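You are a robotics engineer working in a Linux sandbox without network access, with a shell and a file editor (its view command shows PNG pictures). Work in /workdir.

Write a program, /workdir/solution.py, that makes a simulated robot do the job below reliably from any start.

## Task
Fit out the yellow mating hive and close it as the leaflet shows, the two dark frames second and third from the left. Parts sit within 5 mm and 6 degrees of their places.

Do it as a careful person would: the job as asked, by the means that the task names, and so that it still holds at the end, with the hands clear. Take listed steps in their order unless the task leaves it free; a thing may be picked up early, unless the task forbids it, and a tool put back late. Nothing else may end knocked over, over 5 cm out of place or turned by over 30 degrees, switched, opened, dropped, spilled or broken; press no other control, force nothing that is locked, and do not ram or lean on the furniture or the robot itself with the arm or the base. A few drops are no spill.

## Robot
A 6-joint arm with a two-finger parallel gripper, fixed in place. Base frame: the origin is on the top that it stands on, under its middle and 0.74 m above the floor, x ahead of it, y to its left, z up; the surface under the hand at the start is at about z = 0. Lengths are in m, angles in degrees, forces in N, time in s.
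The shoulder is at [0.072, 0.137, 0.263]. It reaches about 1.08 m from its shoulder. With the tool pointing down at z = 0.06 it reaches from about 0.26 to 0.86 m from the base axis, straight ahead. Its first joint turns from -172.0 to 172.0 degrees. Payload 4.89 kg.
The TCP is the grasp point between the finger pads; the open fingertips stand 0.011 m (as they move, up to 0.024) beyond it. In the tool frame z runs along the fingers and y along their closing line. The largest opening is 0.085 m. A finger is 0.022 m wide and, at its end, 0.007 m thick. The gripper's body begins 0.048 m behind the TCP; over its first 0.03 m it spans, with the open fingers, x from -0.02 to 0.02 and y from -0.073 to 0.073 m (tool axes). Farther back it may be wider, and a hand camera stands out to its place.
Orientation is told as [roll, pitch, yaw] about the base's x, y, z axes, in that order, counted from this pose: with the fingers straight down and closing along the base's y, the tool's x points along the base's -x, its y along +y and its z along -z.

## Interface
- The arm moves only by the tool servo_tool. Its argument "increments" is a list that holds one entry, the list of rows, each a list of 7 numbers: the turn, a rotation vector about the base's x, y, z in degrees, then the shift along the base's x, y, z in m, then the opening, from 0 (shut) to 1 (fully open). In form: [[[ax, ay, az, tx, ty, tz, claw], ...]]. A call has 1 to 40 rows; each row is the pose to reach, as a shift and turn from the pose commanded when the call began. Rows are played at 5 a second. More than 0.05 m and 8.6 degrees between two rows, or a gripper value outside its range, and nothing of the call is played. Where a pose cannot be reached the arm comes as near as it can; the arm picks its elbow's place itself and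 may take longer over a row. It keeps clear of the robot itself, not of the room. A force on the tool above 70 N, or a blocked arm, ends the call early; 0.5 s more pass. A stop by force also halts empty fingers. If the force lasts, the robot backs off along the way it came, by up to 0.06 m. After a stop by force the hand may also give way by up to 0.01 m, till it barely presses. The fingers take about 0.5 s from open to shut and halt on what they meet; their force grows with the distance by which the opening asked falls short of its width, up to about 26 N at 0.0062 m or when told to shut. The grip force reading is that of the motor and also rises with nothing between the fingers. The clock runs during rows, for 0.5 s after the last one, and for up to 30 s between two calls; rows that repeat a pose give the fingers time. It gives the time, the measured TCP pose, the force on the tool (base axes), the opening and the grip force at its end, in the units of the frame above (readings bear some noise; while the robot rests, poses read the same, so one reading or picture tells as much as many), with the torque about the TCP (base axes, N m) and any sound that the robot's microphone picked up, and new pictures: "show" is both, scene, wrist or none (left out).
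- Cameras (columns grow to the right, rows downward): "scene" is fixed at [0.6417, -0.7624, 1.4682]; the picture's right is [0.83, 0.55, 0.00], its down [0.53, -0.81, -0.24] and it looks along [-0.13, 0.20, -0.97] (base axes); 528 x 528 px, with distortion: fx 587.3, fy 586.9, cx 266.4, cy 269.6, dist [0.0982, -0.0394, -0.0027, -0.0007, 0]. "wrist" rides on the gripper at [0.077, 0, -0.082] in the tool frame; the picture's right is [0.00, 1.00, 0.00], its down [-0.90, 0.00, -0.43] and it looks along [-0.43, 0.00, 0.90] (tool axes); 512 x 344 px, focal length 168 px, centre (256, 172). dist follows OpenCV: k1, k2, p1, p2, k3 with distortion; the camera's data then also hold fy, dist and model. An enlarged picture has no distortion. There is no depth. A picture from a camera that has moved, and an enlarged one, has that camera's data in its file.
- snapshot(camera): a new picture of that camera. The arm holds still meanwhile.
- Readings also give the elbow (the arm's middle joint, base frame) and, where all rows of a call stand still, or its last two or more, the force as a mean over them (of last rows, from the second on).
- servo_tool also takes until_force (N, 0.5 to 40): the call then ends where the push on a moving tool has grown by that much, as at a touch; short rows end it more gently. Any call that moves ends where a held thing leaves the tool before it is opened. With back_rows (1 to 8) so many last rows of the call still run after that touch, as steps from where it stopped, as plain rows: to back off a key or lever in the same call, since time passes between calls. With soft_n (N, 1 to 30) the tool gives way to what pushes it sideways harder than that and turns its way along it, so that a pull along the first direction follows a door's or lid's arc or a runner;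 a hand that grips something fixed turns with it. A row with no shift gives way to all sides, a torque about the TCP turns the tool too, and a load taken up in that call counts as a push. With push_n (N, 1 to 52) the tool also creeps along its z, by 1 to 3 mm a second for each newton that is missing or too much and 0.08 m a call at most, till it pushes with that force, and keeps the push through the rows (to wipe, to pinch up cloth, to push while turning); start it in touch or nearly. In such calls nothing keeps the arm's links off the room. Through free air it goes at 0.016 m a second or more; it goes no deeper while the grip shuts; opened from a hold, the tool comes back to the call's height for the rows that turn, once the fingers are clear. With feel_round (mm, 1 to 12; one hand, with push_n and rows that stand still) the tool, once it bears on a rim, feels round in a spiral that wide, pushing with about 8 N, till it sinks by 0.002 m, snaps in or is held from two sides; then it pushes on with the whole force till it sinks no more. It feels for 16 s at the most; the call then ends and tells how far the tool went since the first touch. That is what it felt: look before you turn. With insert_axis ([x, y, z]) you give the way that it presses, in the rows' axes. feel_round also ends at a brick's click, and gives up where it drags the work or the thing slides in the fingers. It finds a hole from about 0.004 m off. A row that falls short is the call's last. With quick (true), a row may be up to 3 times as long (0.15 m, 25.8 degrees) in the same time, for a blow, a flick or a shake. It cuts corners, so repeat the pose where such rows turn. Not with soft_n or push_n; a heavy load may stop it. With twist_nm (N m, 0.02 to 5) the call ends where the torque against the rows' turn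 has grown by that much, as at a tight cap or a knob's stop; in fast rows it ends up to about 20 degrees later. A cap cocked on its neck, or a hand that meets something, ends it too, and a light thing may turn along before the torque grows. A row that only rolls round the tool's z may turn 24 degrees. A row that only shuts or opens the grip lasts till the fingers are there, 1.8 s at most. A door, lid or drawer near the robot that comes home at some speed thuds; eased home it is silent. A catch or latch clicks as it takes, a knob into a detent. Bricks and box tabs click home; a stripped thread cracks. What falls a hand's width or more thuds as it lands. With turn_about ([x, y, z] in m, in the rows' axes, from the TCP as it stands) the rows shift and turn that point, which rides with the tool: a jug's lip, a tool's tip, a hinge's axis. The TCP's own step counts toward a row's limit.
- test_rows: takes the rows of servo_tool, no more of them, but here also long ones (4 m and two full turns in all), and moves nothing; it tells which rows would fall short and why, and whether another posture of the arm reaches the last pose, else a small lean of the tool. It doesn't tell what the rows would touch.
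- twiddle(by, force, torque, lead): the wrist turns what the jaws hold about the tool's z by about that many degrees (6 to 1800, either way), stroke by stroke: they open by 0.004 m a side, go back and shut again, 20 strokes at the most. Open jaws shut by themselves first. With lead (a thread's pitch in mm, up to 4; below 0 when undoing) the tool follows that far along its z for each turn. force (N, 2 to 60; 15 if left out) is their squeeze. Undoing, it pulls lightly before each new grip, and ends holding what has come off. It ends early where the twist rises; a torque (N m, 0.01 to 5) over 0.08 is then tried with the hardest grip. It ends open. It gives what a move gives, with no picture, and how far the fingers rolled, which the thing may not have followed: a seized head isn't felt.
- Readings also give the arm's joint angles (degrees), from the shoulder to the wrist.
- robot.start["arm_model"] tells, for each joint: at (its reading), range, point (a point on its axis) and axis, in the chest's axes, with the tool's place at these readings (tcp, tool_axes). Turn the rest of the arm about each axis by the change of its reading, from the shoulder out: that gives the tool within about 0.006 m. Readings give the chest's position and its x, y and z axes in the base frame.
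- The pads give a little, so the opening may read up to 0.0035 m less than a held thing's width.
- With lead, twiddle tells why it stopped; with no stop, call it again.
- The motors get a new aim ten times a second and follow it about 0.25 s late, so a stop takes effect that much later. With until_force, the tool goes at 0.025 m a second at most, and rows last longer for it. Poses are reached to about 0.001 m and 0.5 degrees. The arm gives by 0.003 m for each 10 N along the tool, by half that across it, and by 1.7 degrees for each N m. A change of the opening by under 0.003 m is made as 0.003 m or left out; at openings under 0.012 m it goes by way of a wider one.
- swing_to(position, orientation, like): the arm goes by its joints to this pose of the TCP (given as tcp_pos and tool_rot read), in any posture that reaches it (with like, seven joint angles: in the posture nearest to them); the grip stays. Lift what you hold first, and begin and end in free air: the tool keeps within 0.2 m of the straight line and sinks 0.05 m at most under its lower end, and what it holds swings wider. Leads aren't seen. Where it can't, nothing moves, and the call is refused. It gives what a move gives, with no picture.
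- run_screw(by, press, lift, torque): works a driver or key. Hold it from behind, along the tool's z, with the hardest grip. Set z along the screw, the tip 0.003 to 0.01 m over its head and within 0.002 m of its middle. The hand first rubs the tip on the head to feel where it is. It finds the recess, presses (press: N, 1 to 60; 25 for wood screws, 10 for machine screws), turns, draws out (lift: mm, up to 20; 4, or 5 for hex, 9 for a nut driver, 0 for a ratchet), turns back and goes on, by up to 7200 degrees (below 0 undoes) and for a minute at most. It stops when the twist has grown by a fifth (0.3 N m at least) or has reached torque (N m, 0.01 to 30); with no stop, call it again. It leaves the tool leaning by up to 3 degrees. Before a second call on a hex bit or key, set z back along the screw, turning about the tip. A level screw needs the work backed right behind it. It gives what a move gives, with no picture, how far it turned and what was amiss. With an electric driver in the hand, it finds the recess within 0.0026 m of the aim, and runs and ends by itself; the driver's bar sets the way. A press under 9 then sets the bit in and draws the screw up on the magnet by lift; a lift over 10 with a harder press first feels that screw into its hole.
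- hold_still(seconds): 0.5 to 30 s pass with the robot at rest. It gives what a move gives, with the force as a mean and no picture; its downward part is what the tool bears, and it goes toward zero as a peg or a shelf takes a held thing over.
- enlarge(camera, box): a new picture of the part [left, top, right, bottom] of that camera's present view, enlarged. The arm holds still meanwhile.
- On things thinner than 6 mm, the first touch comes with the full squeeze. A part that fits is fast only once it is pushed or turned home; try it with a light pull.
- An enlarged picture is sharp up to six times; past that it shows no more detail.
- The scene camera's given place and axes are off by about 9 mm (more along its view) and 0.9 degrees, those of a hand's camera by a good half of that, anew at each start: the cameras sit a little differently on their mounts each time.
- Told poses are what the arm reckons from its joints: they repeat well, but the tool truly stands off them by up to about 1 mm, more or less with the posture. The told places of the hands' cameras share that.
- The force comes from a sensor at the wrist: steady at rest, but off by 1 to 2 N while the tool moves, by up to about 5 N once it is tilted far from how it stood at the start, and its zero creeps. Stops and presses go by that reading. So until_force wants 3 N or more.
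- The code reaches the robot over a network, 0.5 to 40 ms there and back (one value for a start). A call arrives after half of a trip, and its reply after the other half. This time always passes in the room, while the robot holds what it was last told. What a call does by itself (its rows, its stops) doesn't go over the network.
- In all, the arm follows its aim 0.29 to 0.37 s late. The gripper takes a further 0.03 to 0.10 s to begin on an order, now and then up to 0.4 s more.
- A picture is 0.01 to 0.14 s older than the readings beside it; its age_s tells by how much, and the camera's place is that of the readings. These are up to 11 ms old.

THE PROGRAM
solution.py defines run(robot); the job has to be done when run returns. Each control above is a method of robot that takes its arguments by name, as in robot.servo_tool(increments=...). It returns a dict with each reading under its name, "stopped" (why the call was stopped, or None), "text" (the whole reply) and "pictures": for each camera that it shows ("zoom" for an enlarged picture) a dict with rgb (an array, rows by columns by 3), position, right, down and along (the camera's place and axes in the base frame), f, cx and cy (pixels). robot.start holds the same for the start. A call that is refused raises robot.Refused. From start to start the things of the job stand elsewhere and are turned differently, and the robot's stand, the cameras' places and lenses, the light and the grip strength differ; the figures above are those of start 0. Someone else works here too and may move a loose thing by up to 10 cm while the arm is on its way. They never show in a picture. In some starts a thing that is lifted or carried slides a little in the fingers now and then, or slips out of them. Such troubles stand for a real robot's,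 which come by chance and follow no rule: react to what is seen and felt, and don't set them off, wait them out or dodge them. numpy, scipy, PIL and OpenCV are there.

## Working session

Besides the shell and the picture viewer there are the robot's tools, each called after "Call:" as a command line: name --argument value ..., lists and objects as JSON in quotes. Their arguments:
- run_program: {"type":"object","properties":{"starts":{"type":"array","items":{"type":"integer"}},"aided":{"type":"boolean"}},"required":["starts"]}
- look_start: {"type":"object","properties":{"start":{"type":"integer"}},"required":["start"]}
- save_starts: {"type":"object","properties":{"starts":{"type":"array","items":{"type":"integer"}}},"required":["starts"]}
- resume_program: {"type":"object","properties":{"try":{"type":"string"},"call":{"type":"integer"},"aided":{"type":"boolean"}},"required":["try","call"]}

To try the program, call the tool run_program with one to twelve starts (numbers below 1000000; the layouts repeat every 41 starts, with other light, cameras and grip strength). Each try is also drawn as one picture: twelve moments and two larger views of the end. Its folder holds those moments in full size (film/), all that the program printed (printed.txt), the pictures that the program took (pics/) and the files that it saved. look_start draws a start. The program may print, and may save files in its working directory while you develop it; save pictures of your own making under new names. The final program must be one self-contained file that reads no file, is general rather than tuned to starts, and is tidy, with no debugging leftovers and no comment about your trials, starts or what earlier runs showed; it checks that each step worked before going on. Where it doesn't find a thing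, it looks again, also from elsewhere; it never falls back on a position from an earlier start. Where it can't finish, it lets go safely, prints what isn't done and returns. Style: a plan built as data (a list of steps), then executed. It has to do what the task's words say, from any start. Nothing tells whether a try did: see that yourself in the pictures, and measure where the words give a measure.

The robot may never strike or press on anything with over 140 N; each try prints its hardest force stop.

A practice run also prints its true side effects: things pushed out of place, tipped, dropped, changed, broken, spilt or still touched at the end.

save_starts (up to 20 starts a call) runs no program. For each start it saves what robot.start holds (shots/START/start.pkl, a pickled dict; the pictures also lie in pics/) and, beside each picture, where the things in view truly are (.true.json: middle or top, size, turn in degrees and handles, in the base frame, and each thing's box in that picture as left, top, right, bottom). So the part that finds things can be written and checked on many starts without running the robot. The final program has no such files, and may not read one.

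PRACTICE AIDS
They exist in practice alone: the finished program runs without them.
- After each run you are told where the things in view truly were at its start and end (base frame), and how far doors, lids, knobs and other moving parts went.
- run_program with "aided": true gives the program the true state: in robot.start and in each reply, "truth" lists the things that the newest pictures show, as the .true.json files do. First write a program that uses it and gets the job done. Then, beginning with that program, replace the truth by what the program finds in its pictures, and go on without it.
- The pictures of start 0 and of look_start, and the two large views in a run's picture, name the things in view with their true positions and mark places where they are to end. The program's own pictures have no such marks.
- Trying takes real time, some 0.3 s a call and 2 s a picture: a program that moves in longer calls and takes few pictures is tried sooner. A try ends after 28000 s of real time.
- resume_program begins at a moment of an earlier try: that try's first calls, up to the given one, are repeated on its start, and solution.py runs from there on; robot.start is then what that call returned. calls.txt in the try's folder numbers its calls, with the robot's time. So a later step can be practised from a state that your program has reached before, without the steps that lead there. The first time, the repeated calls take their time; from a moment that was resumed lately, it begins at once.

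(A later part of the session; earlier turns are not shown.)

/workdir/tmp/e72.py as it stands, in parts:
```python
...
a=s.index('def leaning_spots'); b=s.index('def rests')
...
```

```bash
cd /workdir && cat src/e_sight.py src/j_find.py
```

```text
# ---------------------------------------------------------------- matching solids to pictures

class Camera:
    """What is learnt about the wrist camera: how it sits on its mount, and its colour cast."""

    AS_MOUNTED = np.diag(np.array([6 * MM] * 3 + [0.008] * 3) ** -2.0)

    def __init__(self, picture):
        self.size, self.focal = np.array(picture["rgb"].shape[1::-1]), picture["f"]
        self.correction, self.certainty, self.palette = np.zeros(6), self.AS_MOUNTED, None

    def balance(self, views):
        """Learn the colour cast from the table top in these views."""
        ground = np.array([(r * np.cos(a), r * np.sin(a), 0) for r in np.arange(0.3, 0.95, 0.015)
                           for a in np.radians(np.arange(-80, 30, 1.5))])
        samples = [view.sample(view.project(ground)[None], 1)[0, view.frames(view.project(ground))] for view in views]
        self.palette = make_palette(white_balance(np.vstack(samples)))

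    def chances(self, rgb, colours):
        """The chance that each pixel shows the colour of that number."""
        code = np.clip(rgb, 0, 255).astype(np.int32) >> 2
        return self.palette[code[..., 0] << 12 | code[..., 1] << 6 | code[..., 2], colours]


class View:
    """A picture, with the place it was taken from and the hand (and its load) in the foreground."""

    def __init__(self, picture, camera, foreground):
        self.camera, self.foreground, self.rgb = camera, foreground, picture["rgb"]
        self.focal, self.centre = picture["f"], np.array([picture["cx"], picture["cy"]]) - 0.5
        self.size = np.array(self.rgb.shape[1::-1])
        self.mount = shift(*picture["position"])
        axes = np.column_stack([picture[axis] for axis in ("right", "down", "along")])
        self.mount[:3, :3] = Rotation.from_matrix(axes).as_matrix()
        self.blurs = {}

    @property
    def pose(self):
        return self.mount @ twist(self.camera.correction)

    def in_front_of(self, shape):
        return [body for body in self.foreground if body[0] is not shape]

    def project(self, points):
        local = apply(inverse(self.pose), points)
        return self.centre + self.focal * local[..., :2] / np.maximum(local[..., 2:], 1e-4)

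    def frames(self, pixels, margin=3):
        return ((pixels > margin) & (pixels < self.size - 1 - margin)).all(-1)

    def render(self, bodies, block):
        """For square blocks of pixels: the range to the nearest of the (shape, pose) bodies, and its colour."""
        pixels = np.stack(np.meshgrid(*(np.arange(0, size, block) + (block - 1) / 2 for size in self.size)), axis=-1)
        rays = unit(np.insert((pixels - self.centre) / self.focal, 2, 1, axis=-1))
        ranges, colours = np.full(rays.shape[:2], np.inf), np.zeros(rays.shape[:2], int)
        for shape, pose in bodies:
            eye = inverse(pose) @ self.pose
            for ray_row, range_row, colour_row in zip(rays, ranges, colours):
                reach, face = shape.cast(eye[:3, 3], ray_row @ eye[:3, :3].T)
                nearer = reach < range_row
                range_row[nearer], colour_row[nearer] = reach[nearer], shape.colours[face[nearer]]
        return ranges, colours

    @cached_property
    def free_range(self):
        """For blocks of 8 by 8 pixels: how far the view is free of the foreground."""
        return minimum_filter(self.render(self.foreground, 8)[0], 3)

    def repainted(self, rgb):
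        view = copy.copy(self)
        view.rgb, view.blurs = rgb, {}
        return view

    def without(self, bodies):
        """The view with all painted over that looks as these bodies should."""
        colours = self.render(bodies, 4)[1]
        alike = self.camera.chances(cv2.resize(self.rgb, colours.shape[::-1], interpolation=cv2.INTER_AREA), colours)
        explained = cv2.resize(cv2.blur(alike, (3, 3)), tuple(self.size)) > 0.55
        return self.repainted(np.where(explained[..., None], BLANK, self.rgb))

    def shows(self, points, pixels):
        blocks = pixels.clip(0, self.size - 1).astype(int) // 8
        ranges = np.linalg.norm(points - self.mount[:3, 3], axis=-1)
        return self.frames(pixels) & (ranges < self.free_range[blocks[..., 1], blocks[..., 0]])

    def sample(self, pixels, blur):
        blur = round(max(blur, 0.6), 1)
        if blur not in self.blurs:
            self.blurs[blur] = cv2.GaussianBlur(self.rgb.astype(np.float32), (0, 0), blur)
        return cv2.remap(self.blurs[blur], pixels.astype(np.float32), None, cv2.INTER_CUBIC,
                         borderMode=cv2.BORDER_REPLICATE)


def unhidden(points, origin, bodies):
    """Which of the points show from `origin` past the (shape, pose) bodies."""
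    free = np.ones(len(points), bool)
    ranges = np.linalg.norm(points - origin, axis=1)
    rays = unit(points - origin)
    for shape, pose in bodies:
        middle = apply(pose, shape.middle) - origin
        near = free & (np.linalg.norm(np.cross(rays, middle), axis=1) < shape.radius)
        if near.any():
            free[near] = shape.cast(apply(inverse(pose), origin), rays[near] @ pose[:3, :3])[0] > ranges[near] - MM
    return free


def visible_edges(view, shape, pose, others):
    origin = view.pose[:3, 3]
    pixel = np.linalg.norm(apply(pose, shape.middle) - origin) / view.focal
    points, across, colours = shape.outline(apply(inverse(pose), origin), max(4 * pixel, shape.radius / 40))
    keep = view.frames(view.project(apply(pose, points)))
    keep[keep] = unhidden(apply(pose, points[keep]), origin, view.in_front_of(shape) + others)
    return points[keep], across[keep], colours[keep]


def seek_edges(view, pixels, normals, colours, width):
    """Along each normal: how far off an edge between the expected colours lies, how sure that is, and how well lit."""
    step = max(0.5, width / 4)
    offsets = step * np.arange(-14, 15)
    lines = pixels[:, None] + offsets[:, None] * normals[:, None]
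    aside = 1.5 * step * normals[:, None, ::-1] * [1, -1]
    profile = sum(view.sample(lines + k * aside, 0.7 * step) for k in (-1, 0, 1)) / 3
    slope = np.linalg.norm(profile[:, 2:] - profile[:, :-2], axis=2)
    before, here, after = slope[:, 2:-4], slope[:, 3:-3], slope[:, 4:-2]
    at = offsets[4:-4] + step * np.clip(0.5 * (before - after) / np.minimum(before - 2 * here + after, -1e-6), -1, 1)
    strength = np.where((here > before) & (here >= after), here ** 2 / (here ** 2 + 7 ** 2), 0)
    reach = int(np.clip(round(2 / step), 2, 4))
    agreement = 1.0
    for side, seen in enumerate((profile[:, 4 - reach:25 - reach], profile[:, 4 + reach:25 + reach])):
        beyond = colours[:, [side]] < 0
        chance = view.camera.chances(seen, np.where(beyond, colours[:, [1 - side]], colours[:, [side]]))
        agreement = agreement * np.where(beyond, 1 - 0.75 * chance, 0.05 + 0.95 * chance)
    weights = strength * agreement * np.exp(-0.5 * (at / width) ** 2)
    light = np.clip((profile[:, 14 - reach:15 + reach].max((1, 2)) - 45) / 70, 0.08, 1)
    return (weights * at).sum(1) / (weights.sum(1) + 1e-9), weights.max(1), light


Match = namedtuple("Match", "pose quality")


def fit(shape, pose, views, leeway, reach, others=(), pivot=None, calibrate=False):
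    """Move the shape till its edges lie on those in the views.

    `leeway` is how far it may be off, in three shifts (mm) and three turns along and about the axes
    of `pivot`; `reach` is how far edges are first looked for. With `calibrate`, the camera's mount
    is fitted too.
    """
    camera, others = views[0].camera, list(others)
    pivot = shift(*apply(pose, shape.middle)) if pivot is None else pivot
    axes, hinge = pivot[:3, :3], apply(inverse(pose), pivot[:3, 3])
    prior = block_diag(np.diag(np.multiply(leeway, [MM] * 3 + [np.radians(1)] * 3) ** -2.0),
                       camera.certainty * (1 if calibrate else 1e10))
    moved = np.zeros(12)
    widths = list(np.geomspace(reach, 0.4 * MM, 2 + int(2.5 * np.log(reach / (0.4 * MM))))) + [0.4 * MM]
    for round_, width in enumerate([reach] + widths):
        if round_ % 3 == 0:
            edges = [visible_edges(view, shape, pose, others) for view in views]
        middle = apply(pose, hinge)
        normal, pull, scores = prior.copy(), -prior @ moved, [np.zeros((0, 2))]
        for view, (points, across, colours) in zip(views, edges):
            if len(points) < 4:
                continue
            points, across = apply(pose, points), across @ pose[:3, :3].T
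            eye = view.pose
            pixel = np.linalg.norm(points - eye[:3, 3], axis=1).mean() / view.focal
            pixels = view.project(points)
            motion = (view.project(points + 1e-5 * across) - pixels) / 1e-5
            tangent = view.project(points + 1e-5 * np.cross(across, unit(points - eye[:3, 3]))) - pixels
            normals = unit(tangent[:, ::-1] * [1, -1])
            gain = (motion * normals).sum(1)
            normals, gain = normals * np.sign(gain)[:, None], np.abs(gain)
            offsets, sure, light = seek_edges(view, pixels, normals, colours, max(width / pixel, 1.2))
            rows = np.hstack([across @ axes, np.cross(points - middle, across) @ axes,
                              -across @ eye[:3, :3], -np.cross(points - eye[:3, 3], across) @ eye[:3, :3]])
            noise = (0.6 * pixel) ** 2 + (0.3 * MM) ** 2 + (0.5 * width) ** 2
            weights = sure / (sure + 0.2) * min(1, 60 / len(points)) / noise
            normal += rows.T @ (rows * weights[:, None])
            pull += rows.T @ (weights * offsets / gain)
            scores.append(np.column_stack([sure * light, light])[colours[:, 0] != colours[:, 1]])
        step = np.linalg.solve(normal, pull)
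        moved += step
        pose = shift(*middle) @ twist(np.concatenate([axes @ step[:3], axes @ step[3:6]])) @ shift(*-middle) @ pose
        if calibrate:
            camera.correction = camera.correction + step[6:]
            camera.certainty = np.linalg.inv(np.linalg.inv(normal)[6:, 6:])
    found, expected = np.vstack(scores).sum(0)
    return Match(pose, found / (expected + 5))


# ---------------------------------------------------------------- finding the things

SURE, FAIR, FAINT = 0.8, 0.55, 0.35
LEDGES = (0.04, 0.07, 0.1, 0.125)
TABLE_QUARTERS = [(0.3, 0.3, 0.1), (0.7, 0.2, 0.0), (0.7, -0.25, 0.0), (0.3, -0.3, 0.0)]


def best_of(matches):
    return max(matches, key=lambda match: match.quality, default=Match(None, 0.0))


def preferred(likely, unlikely, factor):
    """The likely match, unless the other is better by that factor."""
    return unlikely if unlikely.quality > factor * likely.quality else likely


def judge(bench, thing, pose, views, reach, level=False):
    """Fit a thing from a first guess. A good match has a quality near 1; wrong colours lower it."""
    shape = thing.looks
    others = bench.bodies(thing, *bench.riders(thing))
    if thing.name in FURNISHINGS or thing.seat is not None or len(views) < 2:
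        lift, tilt = 0.3, 0.1
    elif level:
        lift, tilt, pose = 3, 0.02, thing.levelled(pose)
    else:
        lift, tilt = 3, 10 if shape is SLIDE or angle_between(pose[:3, 2], UP) > 4 else 1.5
    match = fit(shape, pose, views, (reach / MM, reach / MM, lift, tilt, tilt, 8), reach, others)
    return Match(match.pose, match.quality / thing.kind.plain * min(1, cover(shape, match.pose, views, others) / 0.55))


def right_way_round(bench, thing, match, views):
    """The match, or the same back to front if the thing looks much alike both ways and the views favour that."""
    if thing.kind.mirrors is not BACK_TO_FRONT or bench.riders(thing):
        return match
    return preferred(match, judge(bench, thing, match.pose @ turn("z", 180), views, 0.005), 1.05)


def fallen_attitudes(thing):
    tilts = (25, 55, 90) + (-25, -55, -90) * (thing.kind.turns == 1)
    plain = [turn(axis, tilt) for axis in ("x" if thing.kind.turns > 2 else "xy") for tilt in tilts]
    askew = [turn("y", tilt) @ turn("x", spin) for tilt in (20, 42) for spin in (-90, -60, -30, 30, 60, 90)]
    return (*plain, turn("x", 180), *askew * (thing.name in HANGING))


def plausible(bench, thing, pose):
    """Whether a thing in this pose keeps out of the others, and rests on something."""
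    if thing is bench.hive:
        return True
    bodies = bench.bodies(thing)
    if any(overlap(thing.shape, pose, *body) for body in bodies if body[0] not in (TRAY, RACK, CROWN)):
        return False
    fellows = [other.middle for other in bench.known() if other.name == thing.name and other is not thing]
    if any(np.linalg.norm(apply(pose, thing.shape.middle) - middle) < 0.012 for middle in fellows):
        return False
    on_ground = -0.012 < lowest(thing.shape, pose) < thing.kind.floor + 0.015
    return on_ground or any(gap(thing.shape, pose, *body) < 0.007 for body in bodies)


def weigh(bench, thing, guess, views, reach, level=False):
    """As judge, but a pose that is not plausible counts for little."""
    pose, quality = judge(bench, thing, guess, views, reach, level)
    return Match(pose, quality if plausible(bench, thing, pose) else min(quality, 1) * 0.4)


def seek(bench, thing, views, centre, span, fallen):
    """The best match of a thing within `span` of `centre`; if `fallen`, in any attitude and on top of others too."""
    kind, filled = thing.kind, bench.riders(thing)
    attitudes = kind.attitudes + fallen_attitudes(thing) * fallen
    floors = (kind.floor if thing.seat is None else thing.pose[2, 3],) + LEDGES * (fallen and span < 0.4)
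    most = 4 + 2 * kind.count + len(attitudes) + 3 * (len(floors) - 1) + 4 * (span > 0.4)
    unexplained = [view.without(bench.bodies(thing)) for view in views] if fallen else views
    guesses = [guess for shape in [thing.looks] + [SHEET] * (thing is bench.leaflet)
               for guess in search(shape, attitudes, unexplained, centre, span, floors, most)
               if not filled or angle_between(guess[:3, 0], thing.pose[:3, 0]) < 90]
    rack = bench.first("frame rack").pose
    if thing.name in HANGING and rack is not None:
        hung = [rack @ shift(notch * MM, 0, kind.floor - rack[2, 3]) for notch in RACK_NOTCHES]
        guesses += [pose for pose in hung if np.abs(pose[:2, 3] - centre[:2]).max() < span]
    reach = np.clip(thing.shape.radius / 8, 0.006, 0.02)
    matches = sorted((weigh(bench, thing, guess, views, reach) for guess in guesses), key=lambda match: -match.quality)
    mirrors = UPRIGHT + kind.mirrors * (not filled and (fallen or kind.turns == 1))
    return best_of(matches + [weigh(bench, thing, match.pose @ mirror, views, reach)
                              for match in matches[:2 + 2 * fallen] for mirror in mirrors])


def recognise(bench, thing, views, centre=None, span=0.13, fallen=False):
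    """Find a thing in the views, where it was or within `span` of `centre`. Tells whether it was found."""
    if not views:
        return False
    half_hidden = thing.seat is not None or bench.load is not None
    fair, margin = (FAINT, 1.35) if half_hidden else (FAIR, 1.15)
    match = best_of([] if thing.pose is None else [judge(bench, thing, thing.pose, views, 0.005)])
    for anyhow in (False, True)[:1 + fallen]:
        if match.quality < SURE:
            other = seek(bench, thing, views, thing.middle if centre is None else centre, span, anyhow)
            match = preferred(match, other, margin if match.quality > fair else 1)
    if match.quality < fair:
        return False
    if not half_hidden:
        match = right_way_round(bench, thing, match, views)
    tilt = angle_between(match.pose[:3, 2], UP)
    if tilt > 8 and len(views) > 1:
        match = best_of([match] + [weigh(bench, thing, match.pose @ mirror, views, reach)
                                   for mirror in thing.kind.mirrors for reach in (0.004, 0.009)])
    if 0.3 < tilt < (40 if thing.name in HANGING else 8) and thing.shape is not SLIDE:
        match = preferred(weigh(bench, thing, match.pose, views, 0.004, level=True), match, 1.15)
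    bench.settle(thing, handiest(thing, match.pose) if tilt > 30 else match.pose)
    return True


def handiest(thing, pose):
    """Of the poses that a fallen part looks the same in, the one that its grips are laid out for."""
    if thing.kind.turns > 2:
        return pose @ turn("z", heading(pose[2, :2]) - 90)
    if thing.shape is CANDY:
        foot = (pose if thing.pose is None else thing.pose)[:3, 3]
        return min(pose, pose @ CANDY_FLIP, key=lambda twin: np.linalg.norm(twin[:3, 3] - foot) + 3 * twin[2, 3])
    return pose


def find_rack(bench, views):
    """Place the rack, which is hard to see, by the things that hang in it."""
    rack, hung = bench.first("frame rack"), [thing for thing in bench.known() if thing.name in HANGING]
    rack.pose = None
    guesses = [shift(*thing.middle[:2]) @ turn("z", heading(thing.pose[:3, 0]) + side) @ shift(-notch * MM)
               for thing in hung[:1] for side in (0, 180) for notch in RACK_NOTCHES]
    held = [sum(abs(apply(inverse(guess), thing.middle)[0]) < 0.125 for thing in hung) for guess in guesses]
    rack.pose = best_of([judge(bench, rack, guess, views, 0.003)
                         for guess, count in zip(guesses, held) if count == max(held)]).pose


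def face_board(bench):
    """The parts board looks much the same both ways round; the crown board and the feeder on it tell which it is."""
    board = bench.first("parts board")
    if board.pose is not None:
        crown, feeder = (apply(inverse(board.pose), bench.first(name).middle) for name in ("crown board", "feeder"))
        board.pose = board.pose @ turn("z", 180 * (crown[1] + feeder[0] > 0))


def spot_in_table(bench, thing, views):
    """Search the views for a thing: by its neighbour, or all over the table unless it hangs in the rack."""
    neighbour = bench.first(thing.kind.near) if thing.kind.near else None
    if thing.shape is RACK:
        find_rack(bench, views)
    elif neighbour in bench.known():
        recognise(bench, thing, views, neighbour.middle, 0.3)
    elif thing.name not in HANGING:
        recognise(bench, thing, views, (0.5, 0.0), 0.65)


def area(centre, span):
    return np.array(list(itertools.product(*((middle - span, middle + span) for middle in centre[:2]), (0, 0.1))))


def locate(bench, thing, count=2):
    """Look at a thing closely. If it is not where it was, look round there, and then all over the table."""
    subject = [thing, *bench.riders(thing)]
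    fallen = thing.name not in FURNISHINGS
    start = next((one.middle for one in (thing, bench.first(thing.kind.near or "hive")) if one.pose is not None), None)
    for centre, span, extra in ((start, 0, 0), (start, 0.14, 1), (start, 0.28, 1), ((0.55, 0.0), 0.5, 2)):
        if centre is None or (thing.pose is None and not span):
            continue
        if span:
            views = bench.look_at(area(centre, span), count + extra, subject)
            if not recognise(bench, thing, views, centre, span + 0.08, fallen):
                continue
        for _ in range(2):
            before = thing.middle
            views = bench.look_at(thing.corners(0.015), count + extra, subject)
            if not recognise(bench, thing, views, fallen=fallen and bool(span or thing.tried_grips)):
                break
            if np.linalg.norm(thing.middle - before) < 0.02:
                return views
    raise Trouble(f"the {thing.name} was not found")


def look_round(bench, thing):
    """See anew where the loose parts beside a thing are."""
    beside = [other for other in bench.loose()
              if other is not thing and np.linalg.norm(other.middle - thing.middle) < 0.16]
    if beside:
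        views = bench.look_at(np.vstack([other.corners(0.02) for other in beside]), 3, beside)
        for other in beside:
            recognise(bench, other, views, fallen=True)


def calibrate(bench, views=()):
    """Learn how the camera sits on its mount: from the open finger pads, and from views of the hive."""
    blend = bench.wide_views[0].repainted(np.median([view.rgb for view in bench.wide_views], axis=0))
    (_, tool), *blend.foreground = blend.foreground
    for reach in (0.008, 0.003):
        bench.camera.certainty = Camera.AS_MOUNTED
        fit(OPEN_PADS, tool, [blend], [0.05] * 6, reach, calibrate=True)
    if views:
        pose = shift(z=HIVE_LIFT - bench.hive.pose[2, 3]) @ bench.hive.pose
        match = fit(HIVE, pose, views, (10, 10, 0.3, 0.05, 0.05, 4), 0.006, bench.bodies(bench.hive), calibrate=True)
        bench.settle(bench.hive, match.pose)


def get_ready(bench):
    """Raise the hand, and bring the arm to the posture that joints_for plans with."""
    arm = bench.arm
    arm.face_table()
    ready = arm.pose.copy()
    ready[:3, 3] = apply(shift(*HUB) @ turn("z", arm.joints[0]), (0.42, SIDE_STEP, 0.21))
    arm.move(ready, 0.15)
    if arm.joints[4] < 0:
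        arm.change_posture(joints_for(ready))


def survey(bench):
    """Look over the table from high up. The base stays still, as its shoulder might sweep the leaflet."""
    for stations in (((0.40, 0.6), (0.58, 0.45)), ((0.5, 0.55), (0.3, 0.5))):
        for order, station in zip((1, -1), stations):
            bench.wide_views += [bench.overlook(*station, np.array(target)) for target in TABLE_QUARTERS[::order]]
        spot_things(bench)
        if bench.hive.pose is not None and bench.leaflet.pose is not None:
            return
    if bench.hive.pose is None:
        locate(bench, bench.hive)


def spot_things(bench):
    """Find in the wide views what shows in them; the frames are left for a closer look."""
    bench.camera.balance(bench.wide_views)
    calibrate(bench)
    for thing in bench.things:
        if thing.pose is None and thing.name not in ("dark frame", "pale frame"):
            spot_in_table(bench, thing, bench.wide_views)
        if thing is bench.hive and thing.pose is not None:
            calibrate(bench, bench.wide_views)


def take_stock(bench):
    """Look closely at the hive and at both boards."""
    views = bench.look_at(bench.hive.corners(0.02), 4, [bench.hive])
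    if not recognise(bench, bench.hive, views):
        views = locate(bench, bench.hive, 4)
    bench.camera.balance(views + bench.wide_views)
    calibrate(bench, views + bench.wide_views[::2])
    if bench.first("excluder").pose is None:
        find_rack(bench, locate(bench, bench.first("excluder")) + bench.wide_views)
    for names in (("crown board", "parts board", "feeder", "candy block", "queen cage", "entrance slide", "cork"),
                  ("roof", "excluder", "frame rack", "pale frame", "dark frame")):
        group = [thing for name in names for thing in bench.things if thing.name == name]
        known = [thing.corners(0.03) for thing in group if thing.pose is not None and thing.shape is not TRAY]
        views = bench.look_at(np.vstack(known), 3, group) if known else []
        for thing in group:
            if thing.pose is None or thing.shape is RACK or not recognise(bench, thing, views):
                thing.pose = None
                spot_in_table(bench, thing, views)
    for thing in bench.things:
        if thing.pose is None and thing.name not in FURNISHINGS:
            locate(bench, thing)
    find_rack(bench, views + bench.wide_views)
    face_board(bench)
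    bench.wide_views.clear()
    for thing in bench.loose():
        thing.home = thing.levelled(thing.pose)
```

```bash
cd /workdir && cat runs/056_start9641/pics/357_zoom.json; echo; cat runs/056_start9641/pics/350_zoom.json; echo; for r in 056_start8537 056_start7429 056_start6317 056_start5203 056_start4113; do ls runs/$r/pics/*.png | tail -16 | xargs -n1 basename | tr '\n' ' '; echo; done; python - <<'E'
import cv2,glob,numpy as np
ims=[]
for r in ['056_start9641','056_start8537','056_start7429']:
    F=sorted(glob.glob(f'runs/{r}/pics/*.png'))
    for k in (-15,-13,-8,-2):
        im=cv2.imread(F[k]); im=cv2.resize(im,(512,344)); cv2.putText(im,r[-5:]+' '+F[k][-12:],(4,16),0,0.5,(255,0,255),2); ims.append(im)
cv2.imwrite('tmp/a.png',np.vstack([np.hstack(ims[i:i+4]) for i in range(0,len(ims),4)]))
E
```

```text
{"position": [0.5775, 0.1689, 0.2962], "right": [0.7423, 0.6701, -0.0053], "down": [0.6067, -0.6686, 0.4299], "along": [0.2844, -0.3223, -0.9029], "f": 486.2, "cx": 241.5, "cy": 173.4, "age_s": 0.13}
{"position": [0.5783, 0.1683, 0.2496], "right": [0.7423, 0.6701, -0.0045], "down": [0.6062, -0.6685, 0.4307], "along": [0.2856, -0.3224, -0.9025], "f": 826.5, "cx": 233.9, "cy": 54.1, "age_s": 0.129}
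380_zoom.png 382_zoom.png 384_zoom.png 390_zoom.png 391_zoom.png 396_zoom.png 398_zoom.png 401_zoom.png 404_wrist.png 410_wrist.png 411_zoom.png 417_wrist.png 419_zoom.png 421_zoom.png 433_zoom.png 436_zoom.png 
400_zoom.png 405_zoom.png 407_zoom.png 409_zoom.png 412_wrist.png 418_wrist.png 419_zoom.png 425_wrist.png 426_zoom.png 432_wrist.png 433_zoom.png 440_wrist.png 443_zoom.png 446_zoom.png 457_zoom.png 460_zoom.png 
364_zoom.png 367_zoom.png 369_zoom.png 374_zoom.png 375_zoom.png 380_zoom.png 382_zoom.png 384_zoom.png 388_wrist.png 393_wrist.png 394_zoom.png 400_wrist.png 403_zoom.png 406_zoom.png 418_zoom.png 421_zoom.png 
361_zoom.png 363_zoom.png 365_zoom.png 371_zoom.png 372_zoom.png 377_zoom.png 379_zoom.png 382_zoom.png 384_wrist.png 390_wrist.png 391_zoom.png 397_wrist.png 399_zoom.png 402_zoom.png 414_zoom.png 417_zoom.png 
547_zoom.png 552_zoom.png 554_zoom.png 556_zoom.png 559_zoom.png 564_zoom.png 565_zoom.png 571_zoom.png 573_zoom.png 575_zoom.png 578_wrist.png 583_wrist.png 584_zoom.png 586_wrist.png 587_zoom.png 593_wrist.png 
```

View /workdir/tmp/a.png

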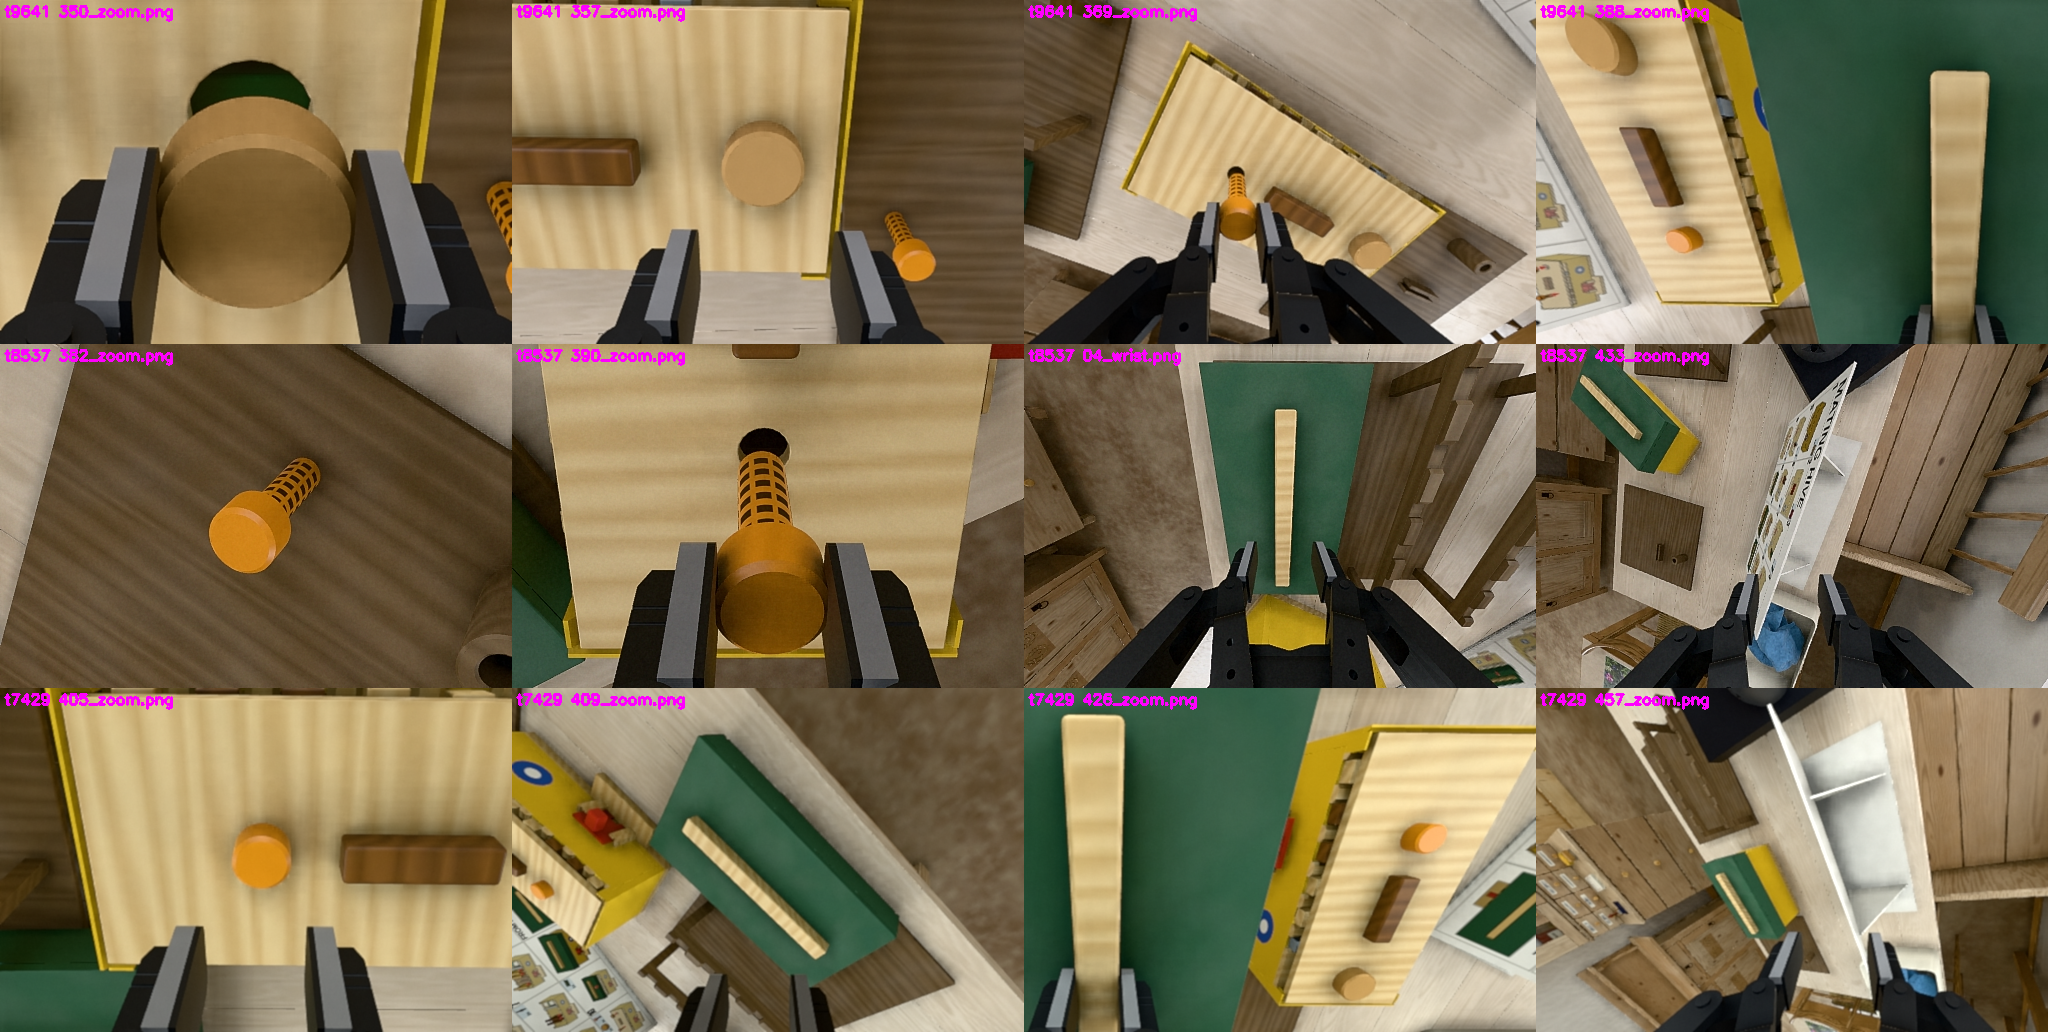

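```bash
cd /workdir && cat src/g_arm.py | sed -n '90,235p'; cat src/h_bench.py; sed -n '1,110p' src/k_choose.py
```

```text
    def __init__(self, bodies):
        self.bodies, self.sweeps = list(bodies) + FIXTURES, {}
        self.wires = [apply(pose, shape.wire) for shape, pose in self.bodies]
        self.lows, self.highs = (np.array([end(wire, axis=0) for wire in self.wires]) for end in (np.min, np.max))

    def near(self, points, reach):
        return np.flatnonzero(((points.min(0) - reach < self.highs) & (points.max(0) + reach > self.lows)).all(1))

    def gap_to(self, shape, pose, enough=ENOUGH, table=True):
        corners = apply(pose, shape.corners)
        gaps = [gap(shape, pose, *self.bodies[i], enough) for i in self.near(corners, enough)]
        return min(gaps + [enough] + [corners[:, 2].min()] * table)

    def gap_to_arm(self, joints, carried=()):
        """The clearance of the limbs beyond the shoulder from the bodies, each other and what the wrist carries."""
        tool, capsules = tool_pose(joints), limbs(joints)
        least = min(self.ENOUGH, capsule_gap(np.linspace(*capsules[-2][:2], 8), *capsules[1]) - 0.057)
        for number, (start, end, radius) in enumerate(capsules[1:]):
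            wires = [self.wires[i] for i in self.near(np.array([start, end]), radius + self.ENOUGH)
                     if number > 0 or self.bodies[i][0] is not STAND]
            wires += [apply(tool @ pose, shape.wire[::3]) for shape, pose in carried if number in (0, 2)]
            gaps = [capsule_gap(wire, start, end, radius) for wire in wires]
            least = min(least, min(start[2], end[2]) - radius, *gaps)
        return least

    def gap_to_shoulder(self, base):
        if base not in self.sweeps:
            shoulder = limbs([base, 0, 90, 90, 90, 0])[0]
            self.sweeps[base] = min([self.ENOUGH] + [capsule_gap(wire, *shoulder) for wire in self.wires[:-1]])
        return self.sweeps[base]

    def lets_turn(self, start, goal):
        """Whether the base can turn from one angle to the other without its shoulder sweeping anything."""
        least = min(-0.007, self.gap_to_shoulder(round(start)) - 0.0005)
        bases = np.linspace(start, goal, int(abs(goal - start) / 4) + 2)
        return all(self.gap_to_shoulder(round(base)) > least for base in bases)

    def clearance(self, joints, carried):
        """The clearance of the whole robot; that of the big limbs counts threefold."""
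        tool = tool_pose(joints)
        return min(3 * self.gap_to_arm(joints, carried), *(self.gap_to(shape, tool @ pose) for shape, pose in carried))

    def route(self, start, goal, carried):
        """Joint angles to pass through on a free way from start to goal, or None. Long ways pass over the parts."""
        short = np.linalg.norm((tool_pose(start) - tool_pose(goal))[:3, 3]) < 0.06
        halves = [[climb(end, carried, height) for end in (start, goal)]
                  for height in (0.0, 0.125, 0.15, 0.19, 0.24, 0.31) if height or short]
        halves += [[climb(end, carried, height) + [upright(end)] for end in (start, goal)] for height in (0.0, 0.15)]
        if min(start[0], goal[0]) < POST_TURN:
            halves += [[half + [[max(half[-1][0], POST_TURN), *half[-1][1:]]] for half in pair] for pair in halves]
        ways = [up + down[::-1] for up, down in halves]
        at_ends = min(self.clearance(end, carried) for end in (start, goal))
        for margin in (min(0.02, at_ends - 0.003), min(0.008, at_ends - 0.005)):
            for way in ways if self.lets_turn(start[0], goal[0]) else ():
                legs = [np.linspace(a, b, int(np.ceil(np.abs(b - a).max() / 3)) + 1)[1:]
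                        for a, b in itertools.pairwise(np.array(way))]
                steps = np.vstack([start, *legs])
                if all(self.clearance(joints, carried) > margin for joints in steps):
                    return steps
        return None


class Arm:
    """Moves the robot and keeps its latest readings."""

    def __init__(self, robot):
        self.robot, self.opening = robot, FULL_OPENING
        self.note(robot.start)

    def call(self, control, **arguments):
        try:
            return getattr(self.robot, control)(**arguments)
        except self.robot.Refused as refusal:
            raise Trouble(f"the robot refused a call ({refusal})") from refusal

    def note(self, reply):
        self.reply, self.width = reply, reply["grip_width"]
        self.pose = shift(*reply["tcp_pos"])
        self.pose[:3, :3] = Rotation.from_euler("xyz", reply["tool_rot"], degrees=True).as_matrix() @ DOWN[:3, :3]
        self.joints = np.delete(reply["joint angles"], 2)
        return reply.get("stopped")

    def play(self, poses, **guards):
        """Pass through the poses, one a row. Tells why the robot stopped on the way, if it did."""
        origin, rows = self.pose, []
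        for number, pose in enumerate(poses, 1):
            rows.append([*rotation_between(origin, pose), *(pose - origin)[:3, 3], self.opening / FULL_OPENING])
            if len(rows) == 40 or np.linalg.norm(rows[-1][:3]) > 150 or number == len(poses):
                stopped = self.note(self.call("servo_tool", increments=[np.array(rows).tolist()], **guards))
                if stopped:
                    return stopped
                if FELL_SHORT in self.reply["text"] and np.linalg.norm((self.pose - pose)[:3, 3]) > 0.003:
                    return FELL_SHORT
                origin, rows = pose, []
        return None

    def follow(self, poses, speed, **guards):
        """Go along a chain of poses, easing in and out."""
        poses = [self.pose] + list(poses)
        lengths = [max(np.linalg.norm((b - a)[:3, 3]), np.linalg.norm(rotation_between(a, b)) / 200, 1e-6)
                   for a, b in zip(poses, poses[1:])]
        marks = np.concatenate([[0], np.cumsum(lengths)])
        count = int(marks[-1] / (speed * 0.2)) + (3 if speed > 0.03 else 1)
        paces = np.minimum(np.minimum(np.arange(1, count + 1), np.arange(count, 0, -1)), 3 if speed > 0.03 else 1)
        at = np.minimum(marks[-1] * np.cumsum(paces) / paces.sum(), marks[-1])
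        rows = np.tile(np.eye(4), (count, 1, 1))
        rows[:, :3, :3] = Slerp(marks, Rotation.from_matrix(np.array(poses)[:, :3, :3]))(at).as_matrix()
        rows[:, :3, 3] = np.column_stack([np.interp(at, marks, np.array(poses)[:, axis, 3]) for axis in range(3)])
        return self.play([*rows, rows[-1]], **guards)

    def move(self, pose, speed=0.08, **guards):
        return self.follow([pose], speed, **guards)

    def swing(self, steps, speed=0.17):
        """Pass through these joint angles. Tells whether the arm reached them all."""
        stopped = self.follow([tool_pose(joints) for joints in steps[1:]] or [self.pose], speed)
        if stopped not in (None, FELL_SHORT):
            raise Trouble(f"the arm was stopped on its way ({stopped})")
        return not stopped

    def set_fingers(self, opening):
        self.opening = float(np.clip(opening, 0, FULL_OPENING))
        return self.play([self.pose] * 3)

    def change_posture(self, goal):
        """Go to these joint angles in short swings, which unlike rows can pass from one posture to another."""
        for joints in np.linspace(self.joints, goal, 6)[1:]:
            pose = tool_pose(joints)
            orientation = Rotation.from_matrix((pose @ DOWN)[:3, :3]).as_euler("xyz", degrees=True)
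            if self.note(self.call("swing_to", position=pose[:3, 3].tolist(), orientation=orientation.tolist(),
                                   like=np.insert(joints, 2, 0).tolist())):
                break
        if np.abs(self.joints - goal).max() > 10:
            raise Trouble("the arm did not come into its working posture")

    def face_table(self):
        """If the arm reaches over backwards, stand it up and turn its base round. The tool keeps its orientation."""
        base, lift, bend, tip, lean, roll = self.joints
        if base > POST_STOP:
            raise Trouble("the arm's shoulder stands behind the post and cannot turn past it")
        if abs(base) > 90:
            forward = np.clip(base, -85, 85)
            for to_base, to_lift, to_bend in ((base, -45, 50), (forward, -45, 50), (forward, 0, 80)):
                to_tip = tip + to_lift - lift + to_bend - bend
                self.change_posture([to_base, to_lift, to_bend, to_tip, lean, roll + to_base - base])


# ---------------------------------------------------------------- getting about and taking pictures

class Bench:
    """The robot at its table, and what it knows of the things there."""

    def __init__(self, robot):
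        self.arm, self.camera = Arm(robot), Camera(robot.start["pictures"]["wrist"])
        self.things = [Thing(name) for name, kind in KINDS.items() for _ in range(kind.count)]
        self.hive, self.leaflet = self.first("hive"), self.first("leaflet")
        self.load, self.load_pose, self.load_width = None, None, None
        self.leaflet_home, self.wide_views, self.called = None, [], []

    def first(self, name):
        return next(thing for thing in self.things if thing.name == name)

    def known(self):
        return [thing for thing in self.things if thing.pose is not None]

    def loose(self):
        """The parts that are still to go into the hive."""
        return [thing for thing in self.known() if thing.seat is None and thing.name not in FURNISHINGS]

    def riders(self, thing):
        """What moves with a thing: with the hive, the parts that are seated in it."""
        return [other for other in self.things if thing is self.hive and other.seat is not None]

    def settle(self, thing, pose):
        thing.pose = pose
        for rider in self.riders(thing):
            rider.pose = pose @ rider.seat

    def due(self):
        """The parts that the plan has called for and that are not seated, in its order."""
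        return [thing for thing in self.called if thing.seat is None]

    def seat(self, thing):
        """Count a part as sitting level on its spot from now on."""
        found = inverse(thing.spot.goal) @ nearest_twin(thing, thing.pose, thing.spot.goal)
        thing.pose = thing.spot.goal @ shift(*found[:2, 3]) @ turn("z", heading(found[:3, 0]))
        thing.seat = inverse(self.hive.pose) @ thing.pose
        self.redraw_hive()

    def unseat(self, things):
        for thing in things:
            thing.seat = None
        self.redraw_hive()

    def redraw_hive(self):
        self.hive.looks = joined([(HIVE, np.eye(4))] + [(rider.shape, rider.seat) for rider in self.riders(self.hive)])

    def bodies(self, *without):
        return [(thing.shape, thing.pose) for thing in self.known() if thing is not self.load and thing not in without]

    def carried(self):
        """The hand and its load, in the tool's frame."""
        if self.load is None:
            return [(hand(self.arm.opening), np.eye(4))]
        return [(hand(max(self.arm.width, 0)), np.eye(4)), (self.load.shape, self.load_pose)]

    def travel(self, joints):
        """Go to these joint angles if there is a free way."""
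        steps = Room(self.bodies()).route(self.arm.joints, joints, self.carried())
        return steps is not None and self.arm.swing(steps, 0.13 if self.load else 0.2)

    def sight_of(self, points, tool):
        """The share of the points that the camera sees past the hand and its load, in this pose of the tool."""
        eye = tool @ CAMERA_IN_TOOL
        local = apply(inverse(eye), points)
        framed = (np.abs(local[:, :2]) * self.camera.focal < local[:, 2:] * self.camera.size / 2).all(1)
        return (framed & unhidden(points, eye[:3, 3], [(shape, tool @ pose) for shape, pose in self.carried()])).mean()

    def picture(self, points=None):
        """A picture from where the hand is, enlarged on the points as far as they fit in."""
        size, zoom = self.camera.size, 1
        if points is not None:
            local = apply(inverse(self.arm.pose @ CAMERA_IN_TOOL @ twist(self.camera.correction)), points)
            pixels = size / 2 + self.camera.focal * local[:, :2] / local[:, 2:].clip(0.01)
            low, high = pixels.min(0).clip(0, size), pixels.max(0).clip(0, size)
            zoom = min(5, (size / (high - low + 16)).min())
        if zoom < 1.15:
            picture = self.arm.call("snapshot", camera="wrist")["pictures"]["wrist"]
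        else:
            corner = ((low + high - size / zoom) / 2).clip(0, size - size / zoom)
            frame = [int(value) for value in (*corner, *(corner + size / zoom))]
            picture = self.arm.call("enlarge", camera="wrist", box=frame)["pictures"]["zoom"]
        robot = FIXTURES + [(UPPER_LIMB, arm_frames(self.arm.joints)[1])]
        return View(picture, self.camera, [(shape, self.arm.pose @ pose) for shape, pose in self.carried()] + robot)

    def overlook(self, reach, height, target):
        """A wide picture of the target from high up, taken without turning the arm's base."""
        centre = shift(*apply(shift(*HUB) @ turn("z", self.arm.joints[0]), (reach, SIDE_STEP, height)))
        options = []
        for yaw, pitch in itertools.product(range(0, 360, 15), range(-40, 51, 10)):
            tool = centre @ turn("z", yaw) @ turn("y", pitch) @ DOWN @ shift(z=TOOL_LENGTH)
            joints, eye = joints_for(tool), tool @ CAMERA_IN_TOOL @ turn("x", 15)
            if joints is not None and joints[1] < 30:
                miss = angle_between(eye[:3, 2], target - eye[:3, 3])
                options.append((miss + 0.03 * np.abs(joints - self.arm.joints).max(), joints))
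        self.arm.swing(np.linspace(self.arm.joints, min(options, key=lambda option: option[0])[1], 60), 0.2)
        return self.picture()

    def look_at(self, points, count, subject=(), earlier=()):
        """Pictures of the points from as different sides as can be reached."""
        centre = (points.min(0) + points.max(0)) / 2
        nearest = 0.22 + 0.7 * np.linalg.norm(points - centre, axis=1).max()
        probes = centre + 0.4 * (points[::max(1, len(points) // 8)] - centre)
        others, room, options = self.bodies(*subject), Room(self.bodies()), []
        for azimuth, lean, far in itertools.product(range(0, 360, 30), (15, 33), (1, 1.4, 1.9)):
            stand = shift(*centre) @ turn("z", azimuth) @ turn("x", 180 + lean) @ shift(z=-nearest * far)
            hidden = 1 - unhidden(probes, stand[:3, 3], others).mean()
            for roll in range(0, 360, 45):
                eye = stand @ turn("z", roll) @ turn("x", -10)
                joints = joints_for(eye @ inverse(CAMERA_IN_TOOL))
                if joints is not None:
                    slant = angle_between(tool_pose(joints)[:3, 2], -UP)
                    options.append((0.8 * far + 3 * hidden + max(0, slant - 30) / 30, eye, joints))
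        views = []
        for _ in range(count):
            eyes = [view.pose for view in [*earlier, *views]]

            def cost(option):
                alike = sum(1.5 * np.exp(-(angle_between(option[1][:3, 3] - centre, eye[:3, 3] - centre) / 35) ** 2)
                            + 0.6 * np.exp(-(angle_between(option[1][:3, 1], eye[:3, 1]) / 60) ** 2) for eye in eyes)
                return option[0] + alike + np.abs((option[2] - self.arm.joints) * [2, 1, 1, 1, 1, 1]).max() / 300

            free = (joints for _, _, joints in sorted(options, key=cost)
                    if room.clearance(joints, self.carried()) > 0.025 and room.lets_turn(self.arm.joints[0], joints[0]))
            if any(self.travel(joints) for joints in itertools.islice(free, 12)):
                views.append(self.picture(points))
        return views


# ---------------------------------------------------------------- choosing grips and places

STAND_OFF, LET_GO, DROP_COST = 0.065, 0.0045, 300
Transfer = namedtuple("Transfer", "cost grip opening rise spot drop")


class Spot(namedtuple("Spot", "base pose way fall cant", defaults=(0, 0))):
    """A place for a part in the frame of the `base` thing, or on the table.

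    `way` leads there, in mm from it. To make room for the hand, the part may be let go `fall` mm above
    its place, or go in canted about y and right itself when it is let go.
    """

    @property
    def frame(self):
        return np.eye(4) if self.base is None else self.base.pose

    @property
    def goal(self):
        return self.frame @ self.pose

    def poses(self, drop=0.0):
        """The poses that the part is carried through."""
        foot = shift(*self.pose[:3, 3])
        canted = foot @ turn("y", self.cant) @ inverse(foot) @ self.pose
        return [self.frame @ shift(*np.multiply(offset, MM)) @ canted for offset in (*self.way, (0, 0, drop / MM))]


def at(x, y, z, yaw=0):
    return shift(x * MM, y * MM, z * MM) @ turn("z", yaw)


def tightness(clearance):
    return 0.5 * max(0.0, 0.007 / clearance - 1) if clearance > 0.0008 else np.inf


def slant_cost(tool):
    return (angle_between(tool[:3, 2], -UP) / 40) ** 1.5


def points_down(pose, grip):
    return pose[2, :3] @ grip.pose[:3, 2] < -0.05


def backed_off(tool):
    return [tool @ shift(z=-distance) for distance in (0, 0.008, 0.02, 0.04, STAND_OFF)]


def hand_gap(room, opening, tools):
    return min(room.gap_to(hand(opening), tool, 0.007) for tool in tools)


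def within_reach(bench, room, tools):
    joints = [joints_for(tool) for tool in tools]
    return (all(angles is not None for angles in joints) and np.ptp(joints, axis=0).max() < 90
            and all(room.gap_to_arm(angles, [(hand(0.04), np.eye(4))]) > 0.002 for angles in joints)
            and room.lets_turn(bench.arm.joints[0], joints[0][0]))


def fits_round(shape, grip, opening):
    """Whether the fingers, this far open, get to their place without touching the part."""
    return all(gap(hand(opening), tool, shape, np.eye(4), 0.002) > 0.0007 for tool in backed_off(grip.pose)[:4])


def pick_cost(bench, room, shape, pose, grip, rise):
    """What it costs to take a part with this grip, and how far to open for it."""
    tool = pose @ grip.pose
    lifted = [shift(z=rise * share) @ tool for share in (0, 0.3, 1)]
    if not (within_reach(bench, room, [tool, backed_off(tool)[-1], lifted[-1]])
            and fits_round(shape, grip, grip.width + 0.003)):
        return np.inf, None
    shut = hand_gap(room, grip.width, lifted)
    options = []
    for play in (0.012, 0.007, 0.004, 0.0025) if shut > 0.0008 else ():
        opening = grip.width + 2 * play
        if fits_round(shape, grip, opening):
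            options.append((tightness(min(shut, hand_gap(room, opening, backed_off(tool)))) + tightness(play), opening))
            if options[-1][0] == 0:
                break
    return min(options, default=(np.inf, None))


def place_cost(bench, room, grip, spot):
    """What it costs to set a part down with this grip, and how far above its place to let go."""
    tools = [pose @ grip.pose for pose in spot.poses()]
    if not within_reach(bench, room, [tools[-1], tools[0], backed_off(tools[-1])[-1]]):
        return np.inf, None
    options = []
    for drop in MM * np.arange(0, spot.fall + 1, 2):
        if options and min(options)[0] < DROP_COST * drop:
            break
        tools = [pose @ grip.pose for pose in spot.poses(drop)]
        way = [*tools, *(shift(z=height) @ tools[-1] for height in (0.01, 0.025))]
        clearance = min(hand_gap(room, grip.width, way),
                        hand_gap(room, grip.width + LET_GO, backed_off(tools[-1])) + 0.002)
        options.append((tightness(clearance) + DROP_COST * drop, drop))
    return min(options)


def best_transfer(bench, thing, pose, spots, without=(), limit=12.0):
    """The cheapest way to carry a thing from a pose to one of the spots with one grip, or None."""
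    room = Room(bench.bodies(thing, *without))
    rise = next((rise for rise in (0.03, 0.06) if thing.name not in HANGING
                 and room.gap_to(thing.shape, shift(z=rise) @ pose) > 0.012), 0.11)
    spots = [spot._replace(pose=twin) for spot in spots for twin in thing.twins(spot.pose)]
    spots = [(spot, spot.goal) for spot in spots]
    options = []
    for number, grip in enumerate(thing.kind.grips):
```

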